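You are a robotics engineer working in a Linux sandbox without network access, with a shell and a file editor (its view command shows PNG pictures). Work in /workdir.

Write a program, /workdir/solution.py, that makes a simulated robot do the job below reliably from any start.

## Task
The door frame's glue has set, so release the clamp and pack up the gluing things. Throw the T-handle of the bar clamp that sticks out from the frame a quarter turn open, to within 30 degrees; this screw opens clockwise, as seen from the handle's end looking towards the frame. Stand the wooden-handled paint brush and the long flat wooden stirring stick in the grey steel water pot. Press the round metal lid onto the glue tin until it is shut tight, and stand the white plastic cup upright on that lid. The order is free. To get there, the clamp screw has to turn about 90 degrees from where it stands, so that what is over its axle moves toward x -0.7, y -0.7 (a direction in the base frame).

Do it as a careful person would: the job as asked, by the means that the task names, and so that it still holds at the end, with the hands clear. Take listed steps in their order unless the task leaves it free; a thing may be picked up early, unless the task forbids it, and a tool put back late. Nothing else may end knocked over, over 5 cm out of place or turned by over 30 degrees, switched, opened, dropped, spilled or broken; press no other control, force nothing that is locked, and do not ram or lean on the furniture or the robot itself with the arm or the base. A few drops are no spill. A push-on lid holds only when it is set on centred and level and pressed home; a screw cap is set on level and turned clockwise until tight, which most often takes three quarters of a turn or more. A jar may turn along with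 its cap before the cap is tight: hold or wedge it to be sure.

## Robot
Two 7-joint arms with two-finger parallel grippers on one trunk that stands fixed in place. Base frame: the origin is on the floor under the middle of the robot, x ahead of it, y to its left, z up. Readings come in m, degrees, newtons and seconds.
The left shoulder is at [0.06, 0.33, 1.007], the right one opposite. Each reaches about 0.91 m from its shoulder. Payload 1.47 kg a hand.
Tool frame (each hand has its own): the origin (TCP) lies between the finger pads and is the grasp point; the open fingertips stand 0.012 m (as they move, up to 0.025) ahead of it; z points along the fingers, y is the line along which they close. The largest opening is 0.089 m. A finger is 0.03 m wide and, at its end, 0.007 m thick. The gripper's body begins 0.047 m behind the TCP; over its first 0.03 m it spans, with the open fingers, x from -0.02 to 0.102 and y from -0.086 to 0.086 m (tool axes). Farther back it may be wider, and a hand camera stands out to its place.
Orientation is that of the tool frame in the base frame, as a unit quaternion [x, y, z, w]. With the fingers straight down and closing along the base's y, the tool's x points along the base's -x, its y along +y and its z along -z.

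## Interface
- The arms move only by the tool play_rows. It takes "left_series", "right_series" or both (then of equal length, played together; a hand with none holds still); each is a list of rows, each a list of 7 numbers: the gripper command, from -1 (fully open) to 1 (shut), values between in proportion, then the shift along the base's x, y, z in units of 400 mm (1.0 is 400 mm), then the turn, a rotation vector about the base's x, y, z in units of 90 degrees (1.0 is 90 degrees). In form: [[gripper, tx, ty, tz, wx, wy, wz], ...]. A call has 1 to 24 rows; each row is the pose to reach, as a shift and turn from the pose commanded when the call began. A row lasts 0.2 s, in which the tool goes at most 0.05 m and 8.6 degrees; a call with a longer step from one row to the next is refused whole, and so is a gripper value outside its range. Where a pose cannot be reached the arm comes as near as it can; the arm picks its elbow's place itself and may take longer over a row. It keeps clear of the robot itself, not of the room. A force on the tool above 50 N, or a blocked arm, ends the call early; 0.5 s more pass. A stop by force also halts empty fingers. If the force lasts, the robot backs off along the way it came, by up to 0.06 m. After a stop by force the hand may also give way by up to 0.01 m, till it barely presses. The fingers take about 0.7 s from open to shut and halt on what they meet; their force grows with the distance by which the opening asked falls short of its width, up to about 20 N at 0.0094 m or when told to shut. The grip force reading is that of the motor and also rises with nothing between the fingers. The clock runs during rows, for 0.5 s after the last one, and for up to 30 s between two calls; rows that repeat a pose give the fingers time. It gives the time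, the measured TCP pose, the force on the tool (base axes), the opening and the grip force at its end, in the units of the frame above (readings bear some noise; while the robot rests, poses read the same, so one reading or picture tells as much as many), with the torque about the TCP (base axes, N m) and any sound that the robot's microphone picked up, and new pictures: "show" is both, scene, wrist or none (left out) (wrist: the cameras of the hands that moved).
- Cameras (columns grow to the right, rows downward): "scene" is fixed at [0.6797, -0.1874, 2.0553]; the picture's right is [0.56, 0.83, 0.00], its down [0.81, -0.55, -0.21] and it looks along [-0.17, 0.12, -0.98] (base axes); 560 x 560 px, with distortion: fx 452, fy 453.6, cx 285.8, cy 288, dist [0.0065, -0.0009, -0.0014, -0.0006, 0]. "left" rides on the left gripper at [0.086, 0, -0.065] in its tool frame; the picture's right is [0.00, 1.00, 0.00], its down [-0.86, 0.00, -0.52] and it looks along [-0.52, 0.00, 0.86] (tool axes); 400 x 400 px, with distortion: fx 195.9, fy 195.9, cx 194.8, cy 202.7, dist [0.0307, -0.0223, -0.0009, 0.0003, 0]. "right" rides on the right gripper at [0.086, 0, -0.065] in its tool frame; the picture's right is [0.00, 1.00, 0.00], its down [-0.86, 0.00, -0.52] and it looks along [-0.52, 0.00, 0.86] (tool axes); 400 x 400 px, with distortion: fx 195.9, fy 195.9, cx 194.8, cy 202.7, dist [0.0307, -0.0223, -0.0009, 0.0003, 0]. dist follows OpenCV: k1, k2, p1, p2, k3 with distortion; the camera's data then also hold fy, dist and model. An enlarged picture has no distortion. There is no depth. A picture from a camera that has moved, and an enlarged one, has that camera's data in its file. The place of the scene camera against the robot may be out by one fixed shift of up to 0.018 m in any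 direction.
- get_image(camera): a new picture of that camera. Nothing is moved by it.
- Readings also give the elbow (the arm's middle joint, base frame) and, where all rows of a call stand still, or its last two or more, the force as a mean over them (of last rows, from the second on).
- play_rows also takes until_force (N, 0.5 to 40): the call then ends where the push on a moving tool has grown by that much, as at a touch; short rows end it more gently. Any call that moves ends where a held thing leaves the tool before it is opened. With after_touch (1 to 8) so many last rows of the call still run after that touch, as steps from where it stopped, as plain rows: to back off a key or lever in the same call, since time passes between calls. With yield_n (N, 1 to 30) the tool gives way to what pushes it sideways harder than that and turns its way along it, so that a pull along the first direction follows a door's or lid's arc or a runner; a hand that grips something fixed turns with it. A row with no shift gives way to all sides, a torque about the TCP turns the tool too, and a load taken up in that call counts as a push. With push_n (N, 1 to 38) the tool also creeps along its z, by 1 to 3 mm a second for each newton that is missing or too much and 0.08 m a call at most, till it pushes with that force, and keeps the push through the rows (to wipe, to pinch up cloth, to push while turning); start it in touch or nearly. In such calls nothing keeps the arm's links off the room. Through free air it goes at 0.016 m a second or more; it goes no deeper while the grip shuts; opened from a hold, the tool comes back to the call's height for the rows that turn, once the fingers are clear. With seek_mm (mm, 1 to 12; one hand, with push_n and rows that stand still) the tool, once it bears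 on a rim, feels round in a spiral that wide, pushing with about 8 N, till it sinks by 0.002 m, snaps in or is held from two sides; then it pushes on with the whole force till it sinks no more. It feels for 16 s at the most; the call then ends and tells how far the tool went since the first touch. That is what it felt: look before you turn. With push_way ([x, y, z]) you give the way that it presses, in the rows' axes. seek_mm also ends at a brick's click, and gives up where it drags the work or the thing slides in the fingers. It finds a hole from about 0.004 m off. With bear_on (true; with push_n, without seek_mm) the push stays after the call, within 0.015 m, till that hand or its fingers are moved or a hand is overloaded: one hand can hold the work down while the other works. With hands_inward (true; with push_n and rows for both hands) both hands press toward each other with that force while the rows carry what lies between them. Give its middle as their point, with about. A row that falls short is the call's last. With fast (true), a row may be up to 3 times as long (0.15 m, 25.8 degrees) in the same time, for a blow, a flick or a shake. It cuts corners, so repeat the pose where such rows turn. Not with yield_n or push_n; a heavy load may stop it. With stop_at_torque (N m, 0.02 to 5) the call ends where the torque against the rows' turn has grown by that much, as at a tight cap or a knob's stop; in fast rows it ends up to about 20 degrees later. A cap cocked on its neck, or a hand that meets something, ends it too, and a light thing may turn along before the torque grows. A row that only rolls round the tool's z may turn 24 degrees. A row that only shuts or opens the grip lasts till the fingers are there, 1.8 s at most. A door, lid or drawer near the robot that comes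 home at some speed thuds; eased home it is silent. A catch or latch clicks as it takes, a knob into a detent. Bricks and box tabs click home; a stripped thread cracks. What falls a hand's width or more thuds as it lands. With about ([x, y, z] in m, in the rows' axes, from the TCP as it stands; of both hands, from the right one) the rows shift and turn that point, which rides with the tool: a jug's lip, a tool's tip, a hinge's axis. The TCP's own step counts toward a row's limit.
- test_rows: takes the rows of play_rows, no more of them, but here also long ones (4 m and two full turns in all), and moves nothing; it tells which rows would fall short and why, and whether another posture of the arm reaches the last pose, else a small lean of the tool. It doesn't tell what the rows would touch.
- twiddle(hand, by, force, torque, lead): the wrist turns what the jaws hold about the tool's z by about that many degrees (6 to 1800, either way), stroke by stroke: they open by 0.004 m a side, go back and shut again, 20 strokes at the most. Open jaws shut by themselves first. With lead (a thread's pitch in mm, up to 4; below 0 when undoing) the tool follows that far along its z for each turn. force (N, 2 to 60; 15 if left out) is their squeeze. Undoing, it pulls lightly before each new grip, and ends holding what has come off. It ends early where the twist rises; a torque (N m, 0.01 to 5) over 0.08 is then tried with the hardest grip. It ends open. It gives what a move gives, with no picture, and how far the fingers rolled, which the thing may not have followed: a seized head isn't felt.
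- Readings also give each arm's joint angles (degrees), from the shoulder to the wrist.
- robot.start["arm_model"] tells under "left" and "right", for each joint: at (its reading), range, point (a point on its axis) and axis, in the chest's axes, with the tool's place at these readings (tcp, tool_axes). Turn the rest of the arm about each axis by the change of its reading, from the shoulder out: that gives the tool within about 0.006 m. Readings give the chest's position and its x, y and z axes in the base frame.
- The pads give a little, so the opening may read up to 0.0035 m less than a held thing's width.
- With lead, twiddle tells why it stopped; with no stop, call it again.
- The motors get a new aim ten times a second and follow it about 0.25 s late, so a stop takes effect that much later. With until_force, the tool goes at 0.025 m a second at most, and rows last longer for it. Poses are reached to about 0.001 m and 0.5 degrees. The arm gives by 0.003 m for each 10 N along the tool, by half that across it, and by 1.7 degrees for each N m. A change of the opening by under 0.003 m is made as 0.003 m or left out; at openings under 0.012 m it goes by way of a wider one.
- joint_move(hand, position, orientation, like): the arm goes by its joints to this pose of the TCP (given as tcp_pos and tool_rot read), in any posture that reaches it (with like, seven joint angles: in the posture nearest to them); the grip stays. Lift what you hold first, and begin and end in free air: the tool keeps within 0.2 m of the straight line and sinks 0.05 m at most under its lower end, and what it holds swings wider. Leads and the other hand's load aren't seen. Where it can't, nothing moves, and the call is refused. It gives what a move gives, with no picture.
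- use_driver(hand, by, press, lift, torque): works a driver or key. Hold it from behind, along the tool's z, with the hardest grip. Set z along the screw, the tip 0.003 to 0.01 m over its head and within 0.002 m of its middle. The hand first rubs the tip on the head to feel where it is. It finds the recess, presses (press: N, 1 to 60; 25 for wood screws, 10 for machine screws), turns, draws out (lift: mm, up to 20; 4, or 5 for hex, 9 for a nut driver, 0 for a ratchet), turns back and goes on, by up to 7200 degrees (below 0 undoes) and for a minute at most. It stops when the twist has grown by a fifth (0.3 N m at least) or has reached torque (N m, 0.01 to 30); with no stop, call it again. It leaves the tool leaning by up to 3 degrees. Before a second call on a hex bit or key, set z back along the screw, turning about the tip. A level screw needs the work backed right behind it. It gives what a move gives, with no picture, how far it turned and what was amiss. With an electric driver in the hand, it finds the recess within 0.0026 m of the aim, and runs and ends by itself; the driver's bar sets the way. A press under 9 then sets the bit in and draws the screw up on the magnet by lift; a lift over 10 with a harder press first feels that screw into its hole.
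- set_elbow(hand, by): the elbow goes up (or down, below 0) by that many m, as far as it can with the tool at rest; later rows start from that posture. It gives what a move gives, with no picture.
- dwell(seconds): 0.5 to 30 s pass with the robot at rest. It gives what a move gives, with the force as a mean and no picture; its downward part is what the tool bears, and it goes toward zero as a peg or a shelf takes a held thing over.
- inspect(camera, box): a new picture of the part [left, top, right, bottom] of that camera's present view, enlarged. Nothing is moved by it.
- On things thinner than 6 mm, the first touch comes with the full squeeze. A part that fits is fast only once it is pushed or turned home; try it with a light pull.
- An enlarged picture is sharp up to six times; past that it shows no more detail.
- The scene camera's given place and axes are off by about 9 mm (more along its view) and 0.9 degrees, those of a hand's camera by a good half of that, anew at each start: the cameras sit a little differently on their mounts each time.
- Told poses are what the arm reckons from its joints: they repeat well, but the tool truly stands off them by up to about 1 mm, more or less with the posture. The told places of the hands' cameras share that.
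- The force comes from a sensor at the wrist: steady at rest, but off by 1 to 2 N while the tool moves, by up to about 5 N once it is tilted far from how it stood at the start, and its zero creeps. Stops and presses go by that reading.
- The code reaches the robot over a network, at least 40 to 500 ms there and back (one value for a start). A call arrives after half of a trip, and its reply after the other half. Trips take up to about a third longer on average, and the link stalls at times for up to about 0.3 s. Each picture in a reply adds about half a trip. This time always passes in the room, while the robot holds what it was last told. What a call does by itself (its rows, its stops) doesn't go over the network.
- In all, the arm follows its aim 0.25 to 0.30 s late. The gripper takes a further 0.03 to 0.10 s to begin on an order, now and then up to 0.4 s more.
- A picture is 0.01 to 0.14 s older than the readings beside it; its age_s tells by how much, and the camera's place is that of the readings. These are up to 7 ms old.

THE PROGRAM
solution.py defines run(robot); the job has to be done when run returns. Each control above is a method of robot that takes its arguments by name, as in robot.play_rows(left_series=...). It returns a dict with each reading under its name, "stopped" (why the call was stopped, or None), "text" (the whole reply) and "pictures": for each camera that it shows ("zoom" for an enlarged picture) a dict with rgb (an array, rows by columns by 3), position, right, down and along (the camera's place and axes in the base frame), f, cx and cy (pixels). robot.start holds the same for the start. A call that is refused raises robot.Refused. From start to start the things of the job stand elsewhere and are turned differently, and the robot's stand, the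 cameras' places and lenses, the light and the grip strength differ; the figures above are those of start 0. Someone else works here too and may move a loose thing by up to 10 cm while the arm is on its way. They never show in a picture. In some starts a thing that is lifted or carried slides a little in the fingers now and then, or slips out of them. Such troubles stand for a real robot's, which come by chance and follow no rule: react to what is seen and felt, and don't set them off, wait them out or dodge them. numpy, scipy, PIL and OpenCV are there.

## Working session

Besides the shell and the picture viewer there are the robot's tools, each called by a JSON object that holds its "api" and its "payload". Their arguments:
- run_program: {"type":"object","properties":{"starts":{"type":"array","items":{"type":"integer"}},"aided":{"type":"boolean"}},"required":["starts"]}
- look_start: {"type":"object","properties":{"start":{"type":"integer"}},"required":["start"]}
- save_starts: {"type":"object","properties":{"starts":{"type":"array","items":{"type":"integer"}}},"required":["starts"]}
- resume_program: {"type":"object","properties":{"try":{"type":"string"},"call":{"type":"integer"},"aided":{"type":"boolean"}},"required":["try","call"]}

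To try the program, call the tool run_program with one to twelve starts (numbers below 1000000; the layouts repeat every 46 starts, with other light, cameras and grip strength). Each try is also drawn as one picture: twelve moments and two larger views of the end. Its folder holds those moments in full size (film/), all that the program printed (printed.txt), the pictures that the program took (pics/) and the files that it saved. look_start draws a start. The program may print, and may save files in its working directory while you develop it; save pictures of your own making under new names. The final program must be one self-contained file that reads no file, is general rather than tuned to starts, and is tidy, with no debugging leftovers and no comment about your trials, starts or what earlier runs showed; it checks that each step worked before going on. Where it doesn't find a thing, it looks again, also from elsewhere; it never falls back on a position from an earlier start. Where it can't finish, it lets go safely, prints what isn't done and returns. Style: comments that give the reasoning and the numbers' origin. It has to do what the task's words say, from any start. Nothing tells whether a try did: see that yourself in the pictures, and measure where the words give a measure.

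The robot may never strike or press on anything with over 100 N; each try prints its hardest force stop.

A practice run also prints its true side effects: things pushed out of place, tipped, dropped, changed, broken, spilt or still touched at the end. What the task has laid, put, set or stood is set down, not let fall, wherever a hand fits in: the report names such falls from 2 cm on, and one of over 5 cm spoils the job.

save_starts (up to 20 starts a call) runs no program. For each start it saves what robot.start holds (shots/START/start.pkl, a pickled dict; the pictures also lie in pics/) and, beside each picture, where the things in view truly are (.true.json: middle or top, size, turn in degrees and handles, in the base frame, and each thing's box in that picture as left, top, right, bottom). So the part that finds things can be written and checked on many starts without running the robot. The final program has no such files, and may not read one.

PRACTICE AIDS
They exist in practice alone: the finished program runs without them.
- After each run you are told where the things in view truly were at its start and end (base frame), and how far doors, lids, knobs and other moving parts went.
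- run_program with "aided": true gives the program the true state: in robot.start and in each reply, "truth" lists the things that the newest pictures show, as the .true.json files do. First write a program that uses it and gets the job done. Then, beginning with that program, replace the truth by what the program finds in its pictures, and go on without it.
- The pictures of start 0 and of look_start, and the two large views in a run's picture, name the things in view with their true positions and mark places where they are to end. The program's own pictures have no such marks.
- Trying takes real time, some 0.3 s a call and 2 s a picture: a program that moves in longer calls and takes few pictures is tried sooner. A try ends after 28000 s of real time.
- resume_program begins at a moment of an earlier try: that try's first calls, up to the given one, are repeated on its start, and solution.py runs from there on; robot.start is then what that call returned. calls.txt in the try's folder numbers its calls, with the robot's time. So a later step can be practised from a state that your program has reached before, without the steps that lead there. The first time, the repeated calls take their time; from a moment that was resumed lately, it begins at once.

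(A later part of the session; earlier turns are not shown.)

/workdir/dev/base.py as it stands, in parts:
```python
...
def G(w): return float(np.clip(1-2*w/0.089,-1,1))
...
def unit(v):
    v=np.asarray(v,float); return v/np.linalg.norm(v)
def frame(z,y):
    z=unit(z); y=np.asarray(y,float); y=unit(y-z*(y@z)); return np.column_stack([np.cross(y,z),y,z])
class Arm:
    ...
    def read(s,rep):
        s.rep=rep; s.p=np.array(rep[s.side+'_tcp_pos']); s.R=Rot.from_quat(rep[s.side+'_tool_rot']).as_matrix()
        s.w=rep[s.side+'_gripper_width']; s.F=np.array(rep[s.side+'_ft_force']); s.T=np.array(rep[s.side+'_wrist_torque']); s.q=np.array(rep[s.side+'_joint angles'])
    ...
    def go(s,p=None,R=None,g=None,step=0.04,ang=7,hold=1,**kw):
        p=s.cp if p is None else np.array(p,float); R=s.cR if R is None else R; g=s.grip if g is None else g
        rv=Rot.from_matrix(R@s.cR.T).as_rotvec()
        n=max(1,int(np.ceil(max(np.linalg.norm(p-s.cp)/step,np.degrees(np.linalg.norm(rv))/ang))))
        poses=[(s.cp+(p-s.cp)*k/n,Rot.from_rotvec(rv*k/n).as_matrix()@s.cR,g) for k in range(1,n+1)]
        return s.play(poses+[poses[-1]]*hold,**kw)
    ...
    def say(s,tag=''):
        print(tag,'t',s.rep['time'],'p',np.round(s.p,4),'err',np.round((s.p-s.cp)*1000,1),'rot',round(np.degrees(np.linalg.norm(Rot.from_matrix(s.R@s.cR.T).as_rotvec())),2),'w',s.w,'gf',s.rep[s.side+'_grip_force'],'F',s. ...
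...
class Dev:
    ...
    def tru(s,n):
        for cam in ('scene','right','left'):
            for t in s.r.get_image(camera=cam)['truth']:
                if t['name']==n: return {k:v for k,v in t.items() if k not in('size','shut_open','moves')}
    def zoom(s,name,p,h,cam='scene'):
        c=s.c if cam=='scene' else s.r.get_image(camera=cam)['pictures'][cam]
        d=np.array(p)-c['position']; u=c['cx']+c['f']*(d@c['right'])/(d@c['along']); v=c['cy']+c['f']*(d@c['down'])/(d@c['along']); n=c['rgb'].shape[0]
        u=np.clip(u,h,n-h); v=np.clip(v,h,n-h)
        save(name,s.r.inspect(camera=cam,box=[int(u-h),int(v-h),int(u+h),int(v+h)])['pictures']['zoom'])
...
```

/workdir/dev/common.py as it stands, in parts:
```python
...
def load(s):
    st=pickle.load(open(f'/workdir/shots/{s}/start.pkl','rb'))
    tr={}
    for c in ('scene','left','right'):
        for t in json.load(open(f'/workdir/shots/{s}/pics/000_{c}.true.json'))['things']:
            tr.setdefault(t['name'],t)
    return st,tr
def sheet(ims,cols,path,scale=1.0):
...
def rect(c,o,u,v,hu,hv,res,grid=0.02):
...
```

```bash
cd /workdir
tail -2 runs/012_start0/calls.txt; cat > dev/ex8.py <<'E'
def run(robot):
    D=Dev(robot); R=Arm(robot,'right'); L=Arm(robot,'left'); Z=np.array([0,0,1.])
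    tin=np.array(D.tru('glue tin')['centre']); cup=np.array(D.tru('glue cup')['centre']); pot=np.array(D.tru('brush water pot')['centre'])
    L.go(L.cp+[-0.1,0.1,0.1])
    def tilt(a,phi):
        a=unit([a[0],a[1],0]); z=np.sin(np.radians(phi))*a-np.cos(np.radians(phi))*Z; return frame(z,np.cross(a,Z))
    Q=tilt([1,0.1],40); print(Q)
    g=np.array([cup[0],cup[1],0.870])
    R.go(g-Q[:,2]*0.1+Z*0.08,Q,g=-1); R.go(g-Q[:,2]*0.07); R.say('pre'); 
    R.go(g,step=0.005,until_force=2,show='wrist'); R.say('in')
    for w in (0.080,0.077,0.074,0.071):
        R.go(g=G(w),hold=3); R.say('w %.3f'%w)
    R.go(R.cp+Z*0.03,step=0.01,show='wrist'); R.say('lift'); print(D.tru('glue cup'))
    R.go(R.cp+Z*0.13,step=0.02); R.go([tin[0],tin[1],1.025],step=0.02); R.say('over');print(D.tru('glue cup'))
    R.go(R.cp-Z*0.03,step=0.002,until_force=1.5,hold=0,show='wrist'); R.say('down');print(D.tru('glue cup'))
    R.go(g=-1,hold=3); R.go(R.cp-Q[:,2]*0.06+Z*0.02,step=0.01,show='wrist'); print(D.tru('glue cup'))
    R.go(R.cp+Z*0.07)
    d=unit([0.3,-1,0])
    for name,back,h,off in (('paint brush',0.06,0.0085,-0.005),('stirring stick',0.06,0.004,-0.022)):
        t=D.tru(name); print(t); a=np.array([np.cos(np.radians(t['yaw'])),np.sin(np.radians(t['yaw'])),0]); c=np.array(t['centre'])
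        if name!='paint brush': a=-a
        half=0.11 if name=='paint brush' else 0.151
        Q=tilt(a,45); gp=c-a*back; gp[2]=0.8
        p=gp-Q@np.array([-0.015,0,0.025])
        R.go([p[0],p[1],1.15],Q,g=G(0.045)); R.go(p+Z*0.02); R.go(p-Z*0.01,step=0.002,until_force=2,hold=0); R.say('touch'); print(R.p-p)
        R.go(R.cp+Z*0.002); R.go(g=1,hold=4,show='wrist'); R.say('shut')
        foot=R.R.T@(c+a*half-R.p); ax=R.R.T@a
        R.go(R.cp+Z*0.03,step=0.01,show='wrist'); R.say('lift'); print(D.tru(name))
        R.go([R.cp[0],R.cp[1],1.15],step=0.03)
        Q=tilt(d,45); Q=Rot.from_rotvec(np.cross(Z,d)*0).as_matrix()@Q
        Q=frame(np.sin(np.radians(45))*d-np.cos(np.radians(45))*Z,np.cross(d,Z))
        Q=Rot.from_rotvec(np.cross(Z,a)*np.pi/2).as_matrix()@tilt(a,45); Q=Rot.from_rotvec(Z*(np.arctan2(-d[1],-d[0])-np.arctan2(a[1],a[0]))).as_matrix()@Q
        print('axis',Q@ax,'z',Q[:,2],'x',Q[:,0])
        break
E
cat dev/base.py dev/ex8.py > solution.py; python3 - <<'E'
import numpy as np
from scipy.spatial.transform import Rotation as Rot
a=np.array([1.,0,0]);Z=np.array([0,0,1.]); z=(a-Z)/2**.5; x=(a+Z)/2**.5
Q=Rot.from_rotvec(np.cross(Z,a)*np.pi/2).as_matrix(); print(Q@a,Q@z,Q@x)
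E
```

```text
124 128.2 s get_image
125 128.5 s inspect
[ 2.22044605e-16  0.00000000e+00 -1.00000000e+00] [-0.70710678  0.         -0.70710678] [ 0.70710678  0.         -0.70710678]
```

```bash
cd /workdir; python3 - <<'E'
s=open('dev/ex8.py').read()
a=s.index("        Q=tilt(d,45); Q=Rot"); 
s=s[:a]+'''        Q=Rot.from_rotvec(np.cross(Z,a)*np.pi/2).as_matrix()@tilt(a,45); Q=Rot.from_rotvec(Z*(np.arctan2(-d[1],-d[0])-np.arctan2(a[1],a[0]))).as_matrix()@Q
        f=np.array([pot[0],pot[1],0.92])+d*off
        R.go([0.5,-0.45,1.2],Q,step=0.03); R.go(f-Q@foot+Z*0.03); R.go(f-Q@foot,show='both'); R.say('above'); print(D.tru(name),'expected centre',R.p+R.R@(foot-ax*half))
        R.go(R.cp-Z*0.09,step=0.01,until_force=2,hold=0); R.go(R.cp-Z*0.04,step=0.003,until_force=2,hold=0,show='wrist'); R.say('floor'); print('foot',R.p+R.R@foot)
        f=R.cp+R.cR@foot+Z*0.001; Q0=R.cR
        Q1=Rot.from_rotvec(np.cross(Z,d)*np.radians(10)).as_matrix()@Q0
        R.go(f-Q1@foot,Q1,step=0.003,until_force=1.5,hold=0); R.say('lean'); print(D.tru(name))
        R.go(g=G(0.045),hold=4); R.go(R.cp-d*0.04+Z*0.01,step=0.01,show='both'); print(D.tru(name),D.tru('brush water pot'))
        R.go(R.cp-d*0.05+Z*0.12)
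    print(D.tru('paint brush'))
'''
s=s.replace("d=unit([0.3,-1,0])","d=unit([-0.5,0.8,0])")
open('dev/ex8.py','w').write(s)
E
cat dev/base.py dev/ex8.py > solution.py
```

```text
(no output)
```

{"api": "resume_program", "payload": {"try": "012_start0", "call": 124, "aided": true}}

```text
start 0: the program ran to its end; ended at 246 s after 68 calls; force stops 0; side effects: none; picture: runs/013_start0/film.png
truly, at the start (base frame, m): clamp screw middle [0.495, 0.322, 0.824], turned to -0.0 degrees (shut -5400.0, open 1980.0); paint brush middle [0.546, -0.461, 0.808], turned -53.0 degrees; brush water pot middle [0.38, -0.27, 0.847], turned -37.0 degrees; glue tin middle [0.551, -0.158, 0.869], turned 52.0 degrees; stirring stick middle [0.785, -0.437, 0.804], turned 176.0 degrees; glue cup middle [0.773, -0.154, 0.838], turned 52.0 degrees; tin lid middle [0.665, -0.085, 0.847], turned 45.0 degrees; tape measure middle [0.354, -0.396, 0.833], turned 85.0 degrees
truly, at the end (base frame, m): clamp screw middle [0.495, 0.322, 0.824], turned to -0.0 degrees (shut -5400.0, open 1980.0); paint brush middle [0.453, -0.383, 0.852], turned -56.0 degrees; brush water pot middle [0.382, -0.272, 0.847], turned -37.0 degrees; glue tin middle [0.551, -0.157, 0.869], turned 52.0 degrees; stirring stick middle [0.519, -0.341, 0.856], turned 149.0 degrees; glue cup middle [0.552, -0.156, 0.98], turned 52.0 degrees; tin lid middle [0.551, -0.157, 0.938], turned 39.0 degrees; tape measure middle [0.354, -0.396, 0.833], turned 85.0 degrees; clamp jaw middle [0.678, 0.137, 0.784], slid to -0.0 (shut -0.06, open 0.022); red pencil middle [0.463, -0.58, 0.803], turned 115.0 degrees; cotton rag middle [0.24, -0.591, 0.801], its own corners [[0.266, -0.757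, 0.801], [0.4, -0.56, 0.801], [0.218, -0.434, 0.801], [0.084, -0.63, 0.801]], 100% lying open
truly, parts that move: clamp screw turns from -5400 (shut) to 1980 (open) degrees: -0 at the start, -0 to -0 on the way, -0 at the end; clamp jaw slides from -60 (shut) to 22 (open) mm: -0 at the start, -0 to -0 on the way, -0 at the end
7.0, 'tilt': 62, 'foot_top_z': [0.862, 1.064], 'handles': [[0.366, -0.251, 1.02]]}
{'name': 'paint brush', 'centre': [0.453, -0.383, 0.852], 'yaw': -56.0, 'tilt': 154, 'foot_top_z': [0.795, 0.909], 'handles': [[0.421, -0.336, 0.881]]} {'name': 'brush water pot', 'centre': [0.382, -0.273, 0.847], 'yaw': -37.0, 'tilt': 0, 'foot_top_z': [0.8, 0.895]}
{'name': 'stirring stick', 'centre': [0.785, -0.437, 0.804], 'yaw': 176.0, 'tilt': 0, 'foot_top_z': [0.8, 0.808]}
touch t 212.2 p [ 0.7184 -0.4331  0.8273] err [0. 0. 0.] rot 0.0 w 0.0452 gf 0.1 F [ 0.  -0.3  0.3] T [0.04 0.   0.03] q [-23.4  36.4  19.1 116.4  18.7 -17.  -28.6]
[ 0.00030769 -0.00077864 -0.00098427]
shut t 215.4 p [ 0.7181 -0.4331  0.8291] err [-0.3  0.  -0.2] rot 0.0 w 0.0194 gf 19.7 F [-0.1 -0.1  0.3] T [ 0.02 -0.02  0.  ] q [-23.3  36.   18.9 116.5  18.8 -16.8 -28.5]
lift t 217.3 p [ 0.718  -0.4331  0.8591] err [-0.4  0.  -0.2] rot 0.0 w 0.0194 gf 19.8 F [-0.1 -0.2  0.1] T [0.03 0.03 0.02] q [-22.   31.4  17.4 117.2  20.  -13.1 -28. ]
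{'name': 'stirring stick', 'centre': [0.785, -0.437, 0.834], 'yaw': 176.0, 'tilt': 0, 'foot_top_z': [0.83, 0.838]}
   TEXT ['right hand out of reach, approached as far as the arm can: row 11 (row 11: the arm is stretched; short by 0.014 m and 6.0 degrees)']
above t 227.0 p [ 0.4045 -0.3097  1.1385] err [1.1 0.4 0.4] rot 0.16 w 0.0194 gf 20.6 F [-0.1  0.2 -0.1] T [-0.04 -0.01 -0.01] q [ -6.8 -18.6  -1.8 108.   16.3  98.8  32.9]
{'name': 'stirring stick', 'centre': [0.42, -0.307, 1.069], 'yaw': 156.0, 'tilt': 61, 'foot_top_z': [0.936, 1.203]} expected centre [ 0.42115611 -0.30705134  1.06895585]
floor t 235.4 p [ 0.4044 -0.3094  1.0087] err [1.  0.7 0.6] rot 0.19 w 0.0194 gf 20.7 F [-0.1  0.2  0. ] T [-0.04 -0.01 -0.01] q [ -6.7 -19.8  -0.9 130.1  16.9  78.6  27.7]
foot [ 0.49138673 -0.33817753  0.80929153]
lean t 238.8 p [ 0.3863 -0.2809  0.9942] err [0.7 0.7 0.3] rot 0.19 w 0.0194 gf 19.8 F [ 0.  -0.1 -0.1] T [ 0.01  0.   -0.01] q [ -5.2 -28.9   6.2 139.6  13.5  70.1  35.3]
{'name': 'stirring stick', 'centre': [0.408, -0.288, 0.927], 'yaw': 149.0, 'tilt': 52, 'foot_top_z': [0.806, 1.048]}
{'name': 'stirring stick', 'centre': [0.519, -0.341, 0.856], 'yaw': 149.0, 'tilt': 20, 'foot_top_z': [0.8, 0.912]} {'name': 'brush water pot', 'centre': [0.382, -0.272, 0.847], 'yaw': -37.0, 'tilt': 0, 'foot_top_z': [0.8, 0.895]}
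{'name': 'paint brush', 'centre': [0.453, -0.383, 0.852], 'yaw': -56.0, 'tilt': 154, 'foot_top_z': [0.795, 0.909], 'handles': [[0.421, -0.336, 0.881]]}
```

```bash
cd /workdir/runs/013_start0; cut -c1-175 printed.txt | sed -n 4,25p; cd /workdir/dev; python3 -c "
from common import *
import glob
d='../runs/013_start0/'
ims=[cv2.imread(f)[:,:,::-1] for f in sorted(glob.glob(d+'pics/*right.png'))[-16:]]
fs=sorted(glob.glob(d+'pics/*right.png')); print([f[-13:-10] for f in fs])
ims=[cv2.imread(f)[:,:,::-1] for f in fs[-14:]]
sheet([ims[i] for i in (0,2,3,4,5,6,9,11)],4,'../viz/a.png',1)"
```

```text
pre t 135.4 p [ 0.7285 -0.1588  0.9235] err [ 0.3 -0.3 -0.1] rot 0.16 w 0.0889 gf 0.1 F [ 0.  -0.1  0.3] T [0.01 0.04 0.01] q [ 15.7  25.9  -3.  107.1 -26.4   8.2  32.6]
in t 139.3 p [ 0.7728 -0.154   0.8699] err [-0.2  0.  -0.1] rot 0.16 w 0.0889 gf 0.0 F [ 0.  -0.3  0.1] T [0.04 0.02 0.02] q [ 15.4  38.8  -3.5  95.8 -25.5   6.3  32. ]
w 0.080 t 141.1 p [ 0.7727 -0.154   0.8698] err [-0.3  0.  -0.2] rot 0.16 w 0.0802 gf 0.1 F [-0.1 -0.2  0.2] T [0.03 0.01 0.02] q [ 15.4  38.8  -3.5  95.8 -25.5   6.3  32.1]
w 0.077 t 142.7 p [ 0.7727 -0.154   0.8699] err [-0.3  0.  -0.1] rot 0.16 w 0.0768 gf 0.1 F [-0.1 -0.2  0.2] T [0.02 0.02 0.02] q [ 15.4  38.8  -3.5  95.8 -25.5   6.3  32.1]
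w 0.074 t 144.2 p [ 0.7726 -0.154   0.8702] err [-0.4  0.   0.2] rot 0.16 w 0.076 gf 2.9 F [ 0.  -0.1  0.8] T [0.   0.03 0.02] q [ 15.4  38.8  -3.5  95.8 -25.5   6.3  32. ]
w 0.071 t 145.7 p [ 0.7725 -0.154   0.8704] err [-0.5  0.   0.4] rot 0.16 w 0.0752 gf 5.4 F [-0.1 -0.2  0.8] T [0.   0.03 0.02] q [ 15.4  38.7  -3.5  95.9 -25.5   6.3  32. ]
lift t 147.4 p [ 0.7734 -0.1545  0.9001] err [ 0.4 -0.5  0.1] rot 0.16 w 0.0752 gf 5.5 F [ 0.2 -0.1 -0.2] T [0.01 0.02 0.  ] q [ 13.7  35.7  -1.1  95.6 -24.4   9.8  29.9]
{'name': 'glue cup', 'centre': [0.774, -0.154, 0.867], 'yaw': 52.0, 'tilt': 0, 'foot_top_z': [0.83, 0.905]}
over t 153.5 p [ 0.5512 -0.1573  1.0247] err [ 0.2 -0.3 -0.3] rot 0.16 w 0.0752 gf 5.5 F [ 0.2 -0.1  0. ] T [0.02 0.04 0.  ] q [ 13.5 -13.3   6.2 137.8 -25.4  18.   35.8]
{'name': 'glue cup', 'centre': [0.552, -0.157, 0.992], 'yaw': 52.0, 'tilt': 0, 'foot_top_z': [0.954, 1.03]}
down t 156.3 p [ 0.5509 -0.1569  1.0121] err [0. 0. 0.] rot 0.0 w 0.0752 gf 6.5 F [0.2 0.  0.6] T [0.02 0.01 0.01] q [ 12.3 -12.3   7.  138.7 -27.6  16.   37.9]
{'name': 'glue cup', 'centre': [0.552, -0.156, 0.98], 'yaw': 52.0, 'tilt': 0, 'foot_top_z': [0.942, 1.017]}
{'name': 'glue cup', 'centre': [0.552, -0.156, 0.98], 'yaw': 52.0, 'tilt': 0, 'foot_top_z': [0.942, 1.017]}
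{'name': 'paint brush', 'centre': [0.546, -0.461, 0.808], 'yaw': -53.0, 'tilt': 0, 'foot_top_z': [0.8, 0.817], 'handles': [[0.507, -0.41, 0.808]]}
touch t 171.6 p [ 0.506  -0.4079  0.8273] err [0. 0. 0.] rot 0.0 w 0.0448 gf 0.1 F [ 0.1 -0.3  0.4] T [0.07 0.05 0.01] q [-22.4   5.6  22.7 144.1 -91.   36.6 133.6]
[ 0.00036438 -0.00046534 -0.00098427]
shut t 174.7 p [ 0.5059 -0.4078  0.8291] err [-0.1  0.1 -0.2] rot 0.16 w 0.0285 gf 20.0 F [ 0.  -0.4  0.1] T [ 0.06 -0.01  0.02] q [-22.4   5.2  22.7 144.2 -90.6  36.5 133.2]
lift t 176.5 p [ 0.5053 -0.4077  0.8591] err [-0.7  0.2 -0.2] rot 0.14 w 0.0285 gf 20.0 F [ 0.2 -0.4 -0.6] T [0.1  0.07 0.01] q [-22.5  -0.5  22.5 145.3 -83.2  34.8 125.6]
{'name': 'paint brush', 'centre': [0.545, -0.461, 0.838], 'yaw': -53.0, 'tilt': 0, 'foot_top_z': [0.829, 0.847], 'handles': [[0.507, -0.409, 0.838]]}
   TEXT ['right hand out of reach, approached as far as the arm can: row 12 (row 12: the arm is stretched; short by 0.004 m and 5.0 degrees)']
above t 186.6 p [ 0.3923 -0.2925  1.0964] err [-0.2  0.4 -0.2] rot 0.28 w 0.0285 gf 19.7 F [ 0.  -0.1 -0.6] T [ 0.    0.   -0.01] q [ -7.2 -12.1  -4.2 110.6  23.6 104.1  47.3]
{'name': 'paint brush', 'centre': [0.388, -0.284, 1.026], 'yaw': -53.0, 'tilt': 81, 'foot_top_z': [0.916, 1.137], 'handles': [[0.381, -0.275, 1.09]]} expected centre [ 0.38968
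['152', '160', '166', '172', '175', '184', '185', '190', '193', '197', '207', '208', '213', '216', '220']
```

View /workdir/viz/a.png

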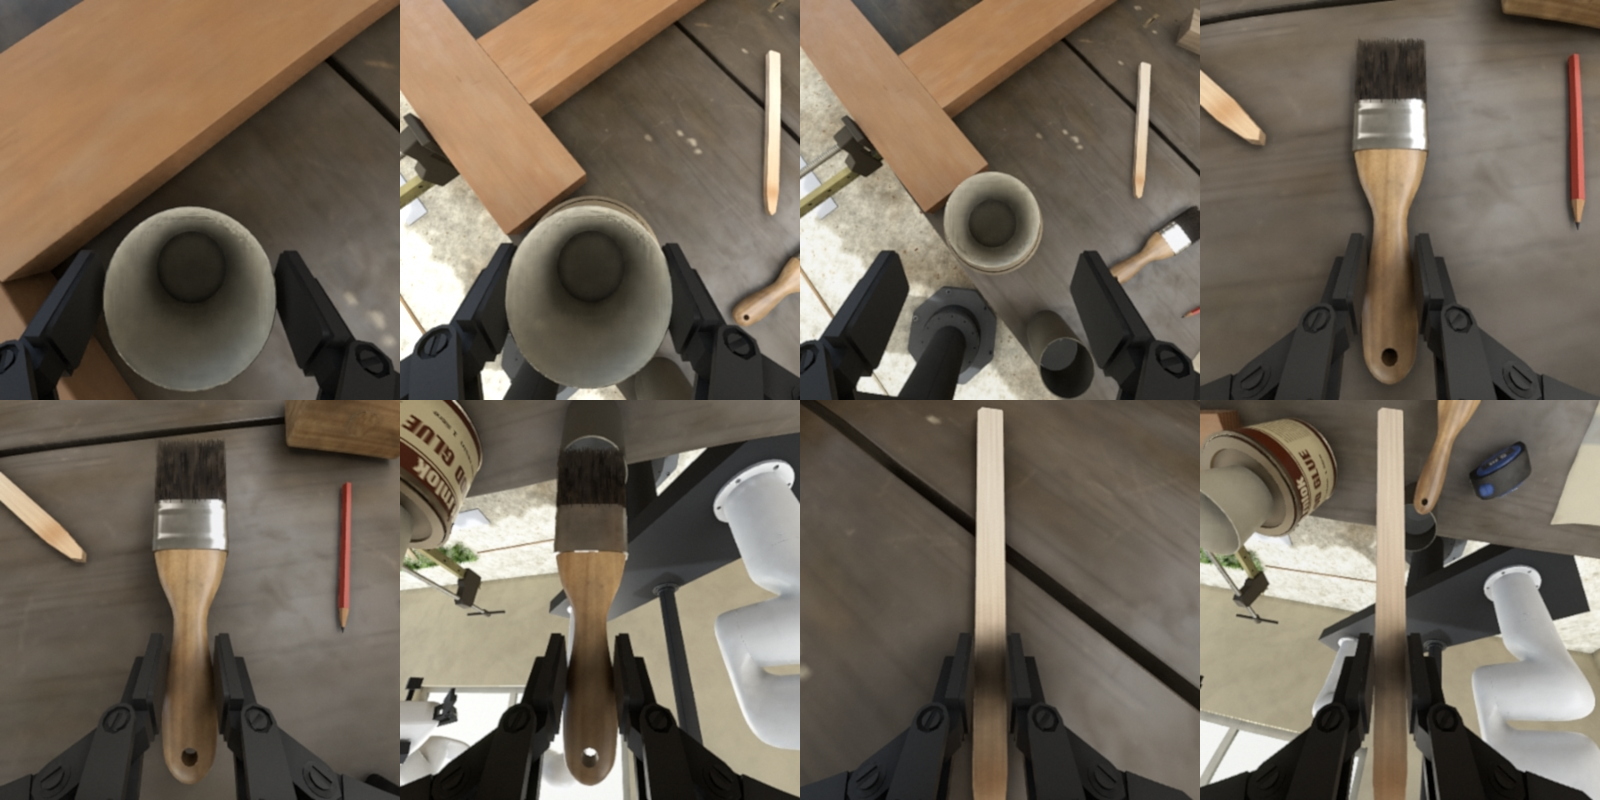

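```bash
cd /workdir
cat > dev/ex9.py <<'E'
def run(robot):
    D=Dev(robot); L=Arm(robot,'left'); Z=np.array([0,0,1.])
    t=D.tru('clamp screw'); ax=unit(t['axis']); c=np.array(t['pivot'])-ax*0.043; u=np.cross(Z,ax)
    print(c,u)
    Q=frame(-Z,ax)
    if Q[0,0]>0: Q=frame(-Z,-ax)
    L.go(c-u*0.065+Z*0.25,Q,g=G(0.0)); L.say()
    L.go(c-u*0.065+Z*0.045); L.go(c-u*0.065,step=0.003,until_force=2,hold=0); L.say('touch')
    def pos(th,r=0.066):
        th=np.radians(th); e=-u*np.cos(th)-Z*np.sin(th); n=-u*np.sin(th)+Z*np.cos(th)
        return c+e*r+n*0.0065-u*0.011+Z*0.0242
    L.go(L.cp+Z*0.005); L.go(pos(-5))
    for th in range(0,51,5):
        L.go(pos(th),hold=1); print(th,np.round(L.p-L.cp,4),L.F,L.T,D.tru('clamp screw')['now'])
    L.go(L.cp-u*0.02+Z*0.01); L.go(L.cp+Z*0.17); 
    def pos2(th,r=0.07):
        th=np.radians(th); e=u*np.cos(th)+Z*np.sin(th); n=u*np.sin(th)-Z*np.cos(th)
        return c+e*r+n*0.0065+u*0.015+Z*0.012
    L.go(pos2(45)+u*0.025+Z*0.08); L.go(pos2(45)+u*0.025); 
    for th in range(45,96,5):
        L.go(pos2(th),hold=1); print(th,np.round(L.p-L.cp,4),L.F,L.T,D.tru('clamp screw')['now'])
    L.go(L.cp+u*0.02); L.go(L.cp+Z*0.1,show='wrist')
    D.zoom('g0',c,50)
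E
cat dev/base.py dev/ex9.py > solution.py
```

```text
(no output)
```

{"api": "run_program", "payload": {"starts": [0], "aided": true}}

```text
start 0: the program ran to its end; ended at 51 s after 58 calls; force stops 0; side effects: none; picture: runs/014_start0/film.png
truly, at the start (base frame, m): clamp screw middle [0.495, 0.322, 0.824], turned to -0.0 degrees (shut -5400.0, open 1980.0); paint brush middle [0.546, -0.461, 0.808], turned -53.0 degrees; brush water pot middle [0.38, -0.27, 0.847], turned -37.0 degrees; glue tin middle [0.551, -0.158, 0.869], turned 52.0 degrees; stirring stick middle [0.785, -0.437, 0.804], turned 176.0 degrees; glue cup middle [0.773, -0.154, 0.838], turned 52.0 degrees; tin lid middle [0.665, -0.085, 0.847], turned 45.0 degrees; tape measure middle [0.354, -0.396, 0.833], turned 85.0 degrees
truly, at the end (base frame, m): clamp screw middle [0.496, 0.321, 0.824], turned to 93.1 degrees (shut -5400.0, open 1980.0); paint brush middle [0.546, -0.461, 0.808], turned -53.0 degrees; brush water pot middle [0.38, -0.27, 0.847], turned -37.0 degrees; glue tin middle [0.551, -0.158, 0.869], turned 52.0 degrees; stirring stick middle [0.785, -0.437, 0.804], turned 176.0 degrees; glue cup middle [0.773, -0.154, 0.838], turned 52.0 degrees; tin lid middle [0.665, -0.085, 0.847], turned 45.0 degrees; tape measure middle [0.354, -0.396, 0.833], turned 85.0 degrees; clamp jaw middle [0.679, 0.136, 0.784], slid to 0.001 (shut -0.06, open 0.022)
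truly, parts that move: clamp screw turns from -5400 (shut) to 1980 (open) degrees: -0 at the start, -0 to 93.1 on the way, 93.1 at the end; clamp jaw slides from -60 (shut) to 22 (open) mm: -0 at the start, -0 to 1 on the way, 1 at the end
[0.41359441 0.40340559 0.824     ] [ 0.70710678  0.70710678 -0.        ]
 t 2.9 p [0.3672 0.3571 1.0741] err [-0.4 -0.3  0.1] rot 0.14 w 0.0 gf 16.5 F [-0.3  0.   0. ] T [ 0.01 -0.04  0.02] q [  30.9  -37.8  -25.1  128.8  -15.2   86.5 -123.4]
touch t 7.2 p [0.3675 0.3569 0.8528] err [0. 0. 0.] rot 0.0 w 0.0 gf 16.6 F [ 0.   0.  -0.2] T [0.   0.02 0.  ] q [  30.   -25.5  -36.8  157.7  -21.5   45.3 -123.6]
0 [0.0005 0.0004 0.0004] [-0.1  0.1  0. ] [-0.02 -0.01  0.01] 1.6
5 [-0.0001  0.0006  0.0008] [0.2 0.1 1.6] [ 0.03 -0.04  0.02] 2.8
10 [-0.0002  0.0003  0.0008] [-0.4  0.5  1.8] [ 0.03 -0.06  0.02] 8.2
15 [-0.      0.001   0.0007] [-0.4  0.4  1.5] [-0.01 -0.03  0.01] 13.7
20 [0.     0.0006 0.0006] [-0.9  0.4  1.6] [ 0.01 -0.01  0.02] 19.1
25 [-0.0003  0.0004  0.0012] [-0.7 -0.9  1.8] [ 0.03 -0.02  0.  ] 24.1
30 [-0.0003  0.0003  0.0008] [-1.3  0.3  1.8] [ 0.02 -0.01  0.  ] 29.6
35 [-0.0002  0.0003  0.0006] [-1.3  0.2  1.8] [ 0.03 -0.02  0.01] 35.1
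40 [-0.0002  0.0005  0.0003] [-1.4 -0.2  0.4] [ 0.01 -0.04  0.  ] 40.8
45 [-0.0005  0.0003  0.0005] [-1.6 -1.2  1.1] [-0.01 -0.04 -0.01] 45.9
50 [-0.0002  0.0005  0.0008] [-1.8 -1.   0.1] [-0.01  0.    0.  ] 51.0
45 [0.0005 0.0001 0.0003] [-0.1  0.1 -0.3] [-0.03 -0.02  0.  ] 51.1
50 [0.0008 0.001  0.0004] [0.6 0.5 0.3] [ 0.03 -0.01  0.01] 51.8
55 [-0.0004  0.001   0.0003] [ 0.6  1.1 -0.9] [ 0.03 -0.03  0.  ] 56.1
60 [-0.      0.0008  0.    ] [ 0.5  2.1 -0.4] [ 0.01 -0.01  0.  ] 60.3
65 [0.0002 0.0011 0.0001] [ 0.9  1.7 -0.2] [-0.01 -0.02  0.  ] 64.4
70 [-0.      0.0011  0.0002] [-0.2  1.8 -1. ] [ 0.   -0.02 -0.01] 68.9
75 [0.0001 0.0011 0.0007] [0.8 1.8 0.4] [-0.03 -0.02  0.  ] 73.6
80 [-0.      0.001   0.0005] [ 0.   1.9 -0.9] [ 0.02  0.   -0.01] 78.2
85 [0.0004 0.0009 0.0008] [0.6 2.  0.7] [-0.02  0.    0.01] 82.8
90 [0.0002 0.0012 0.0002] [-0.2  2.4  0.3] [ 0.   -0.05  0.  ] 87.3
95 [0.0005 0.001  0.0004] [0.2 0.9 0. ] [-0.01 -0.03  0.01] 93.1
```

```bash
cd /workdir
cd dev; python3 -c "
from common import *
d='../runs/005_start0/'
L=lambda n: pickle.load(open(d+n+'.pkl','rb'))
def ax(y): y=np.radians(y); return [np.cos(y),np.sin(y),0],[-np.sin(y),np.cos(y),0]
o=np.array([0.003,0.0165,0])
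g=lambda im:(255*(im/255)**0.7).astype('uint8')
a=rect(L('z_brush'),np.array([0.546,-0.461,0.809])+o,*ax(-53),0.16,0.04,0.0002,0.01)
b=rect(L('z_stick'),np.array([0.785,-0.437,0.808])+o,*ax(176),0.16,0.025,0.0002,0.01)
cs=[rect(L(n),np.array(p)+o,*ax(0),0.08,0.07,0.0004,0.01) for n,p in (('z_glue_tin',[0.551,-0.158,0.938]),('z_tin_lid',[0.665,-0.085,0.85]),('z_glue_cup',[0.773,-0.154,0.875]),('z_pot',[0.38,-0.27,0.895]))]
cv2.imwrite('../viz/a.png',g(np.vstack([a,b,np.hstack(cs)]))[:,:,::-1])
"
```

```text
(no output)
```

View /workdir/viz/a.png

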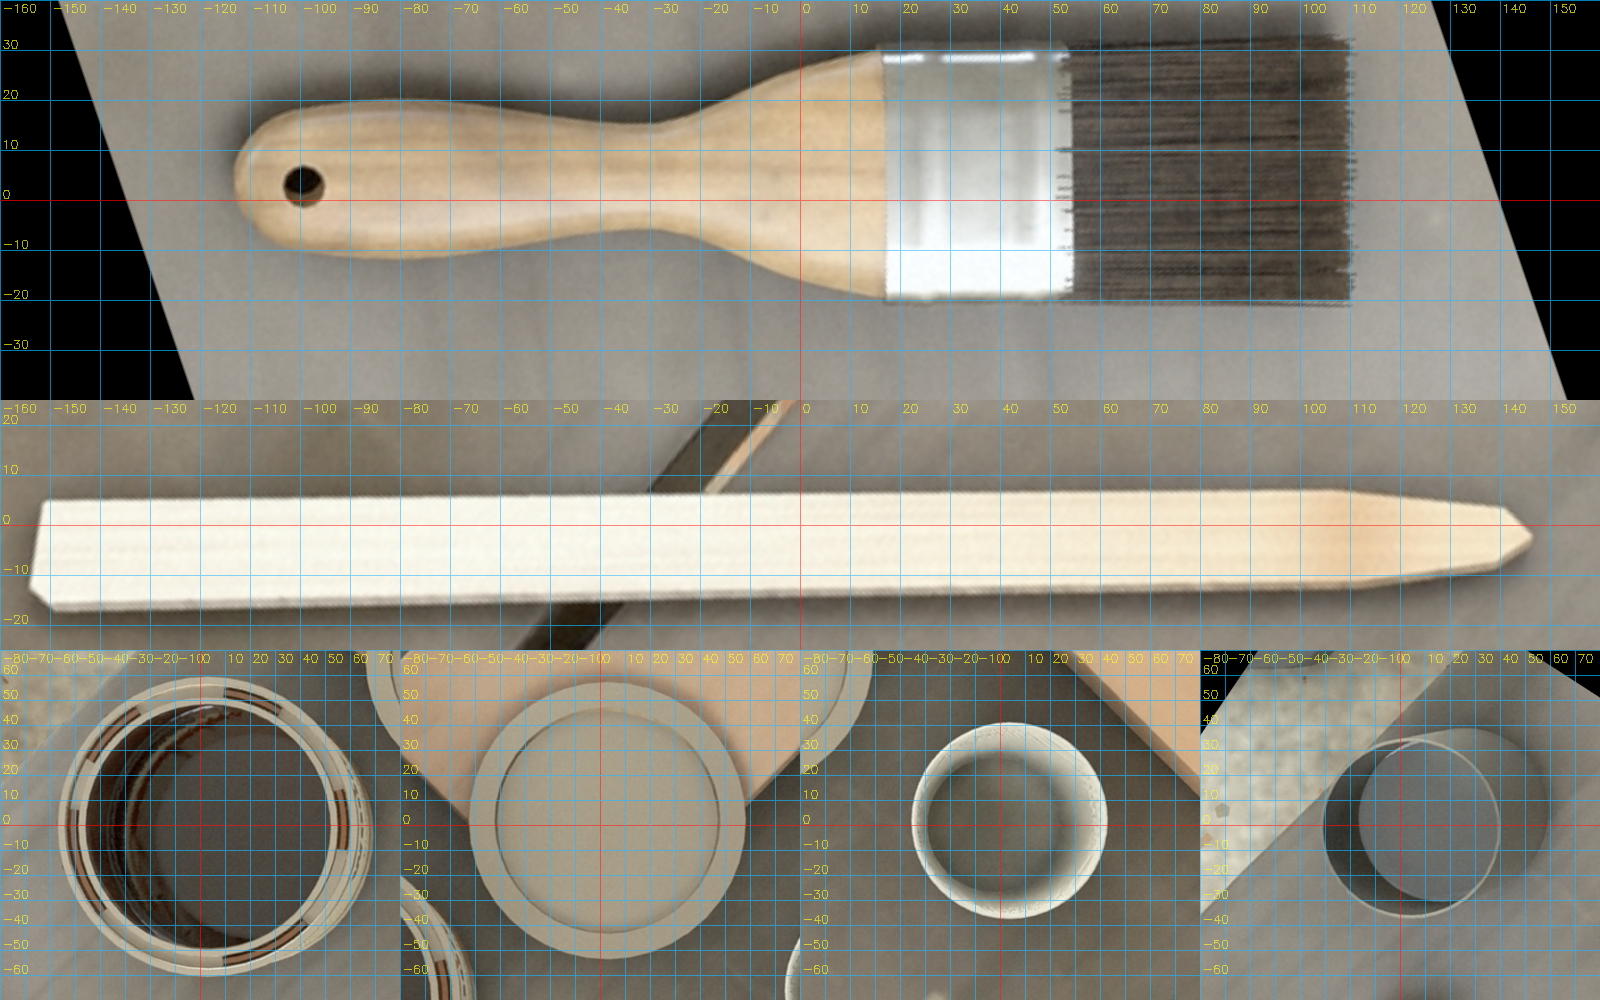

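```bash
cd /workdir; ls; ls dev runs
```

```text
dev
pics
runs
shots
solution.py
start0
viz
dev:
base.py
common.py
ex1.py
ex2.py
ex3.py
ex4.py
ex5.py
ex6.py
ex7.py
ex8.py
ex9.py

runs:
004_start0
005_start0
006_start0
007_start0
008_start0
009_start0
010_start0
011_start0
012_start0
013_start0
014_start0
```

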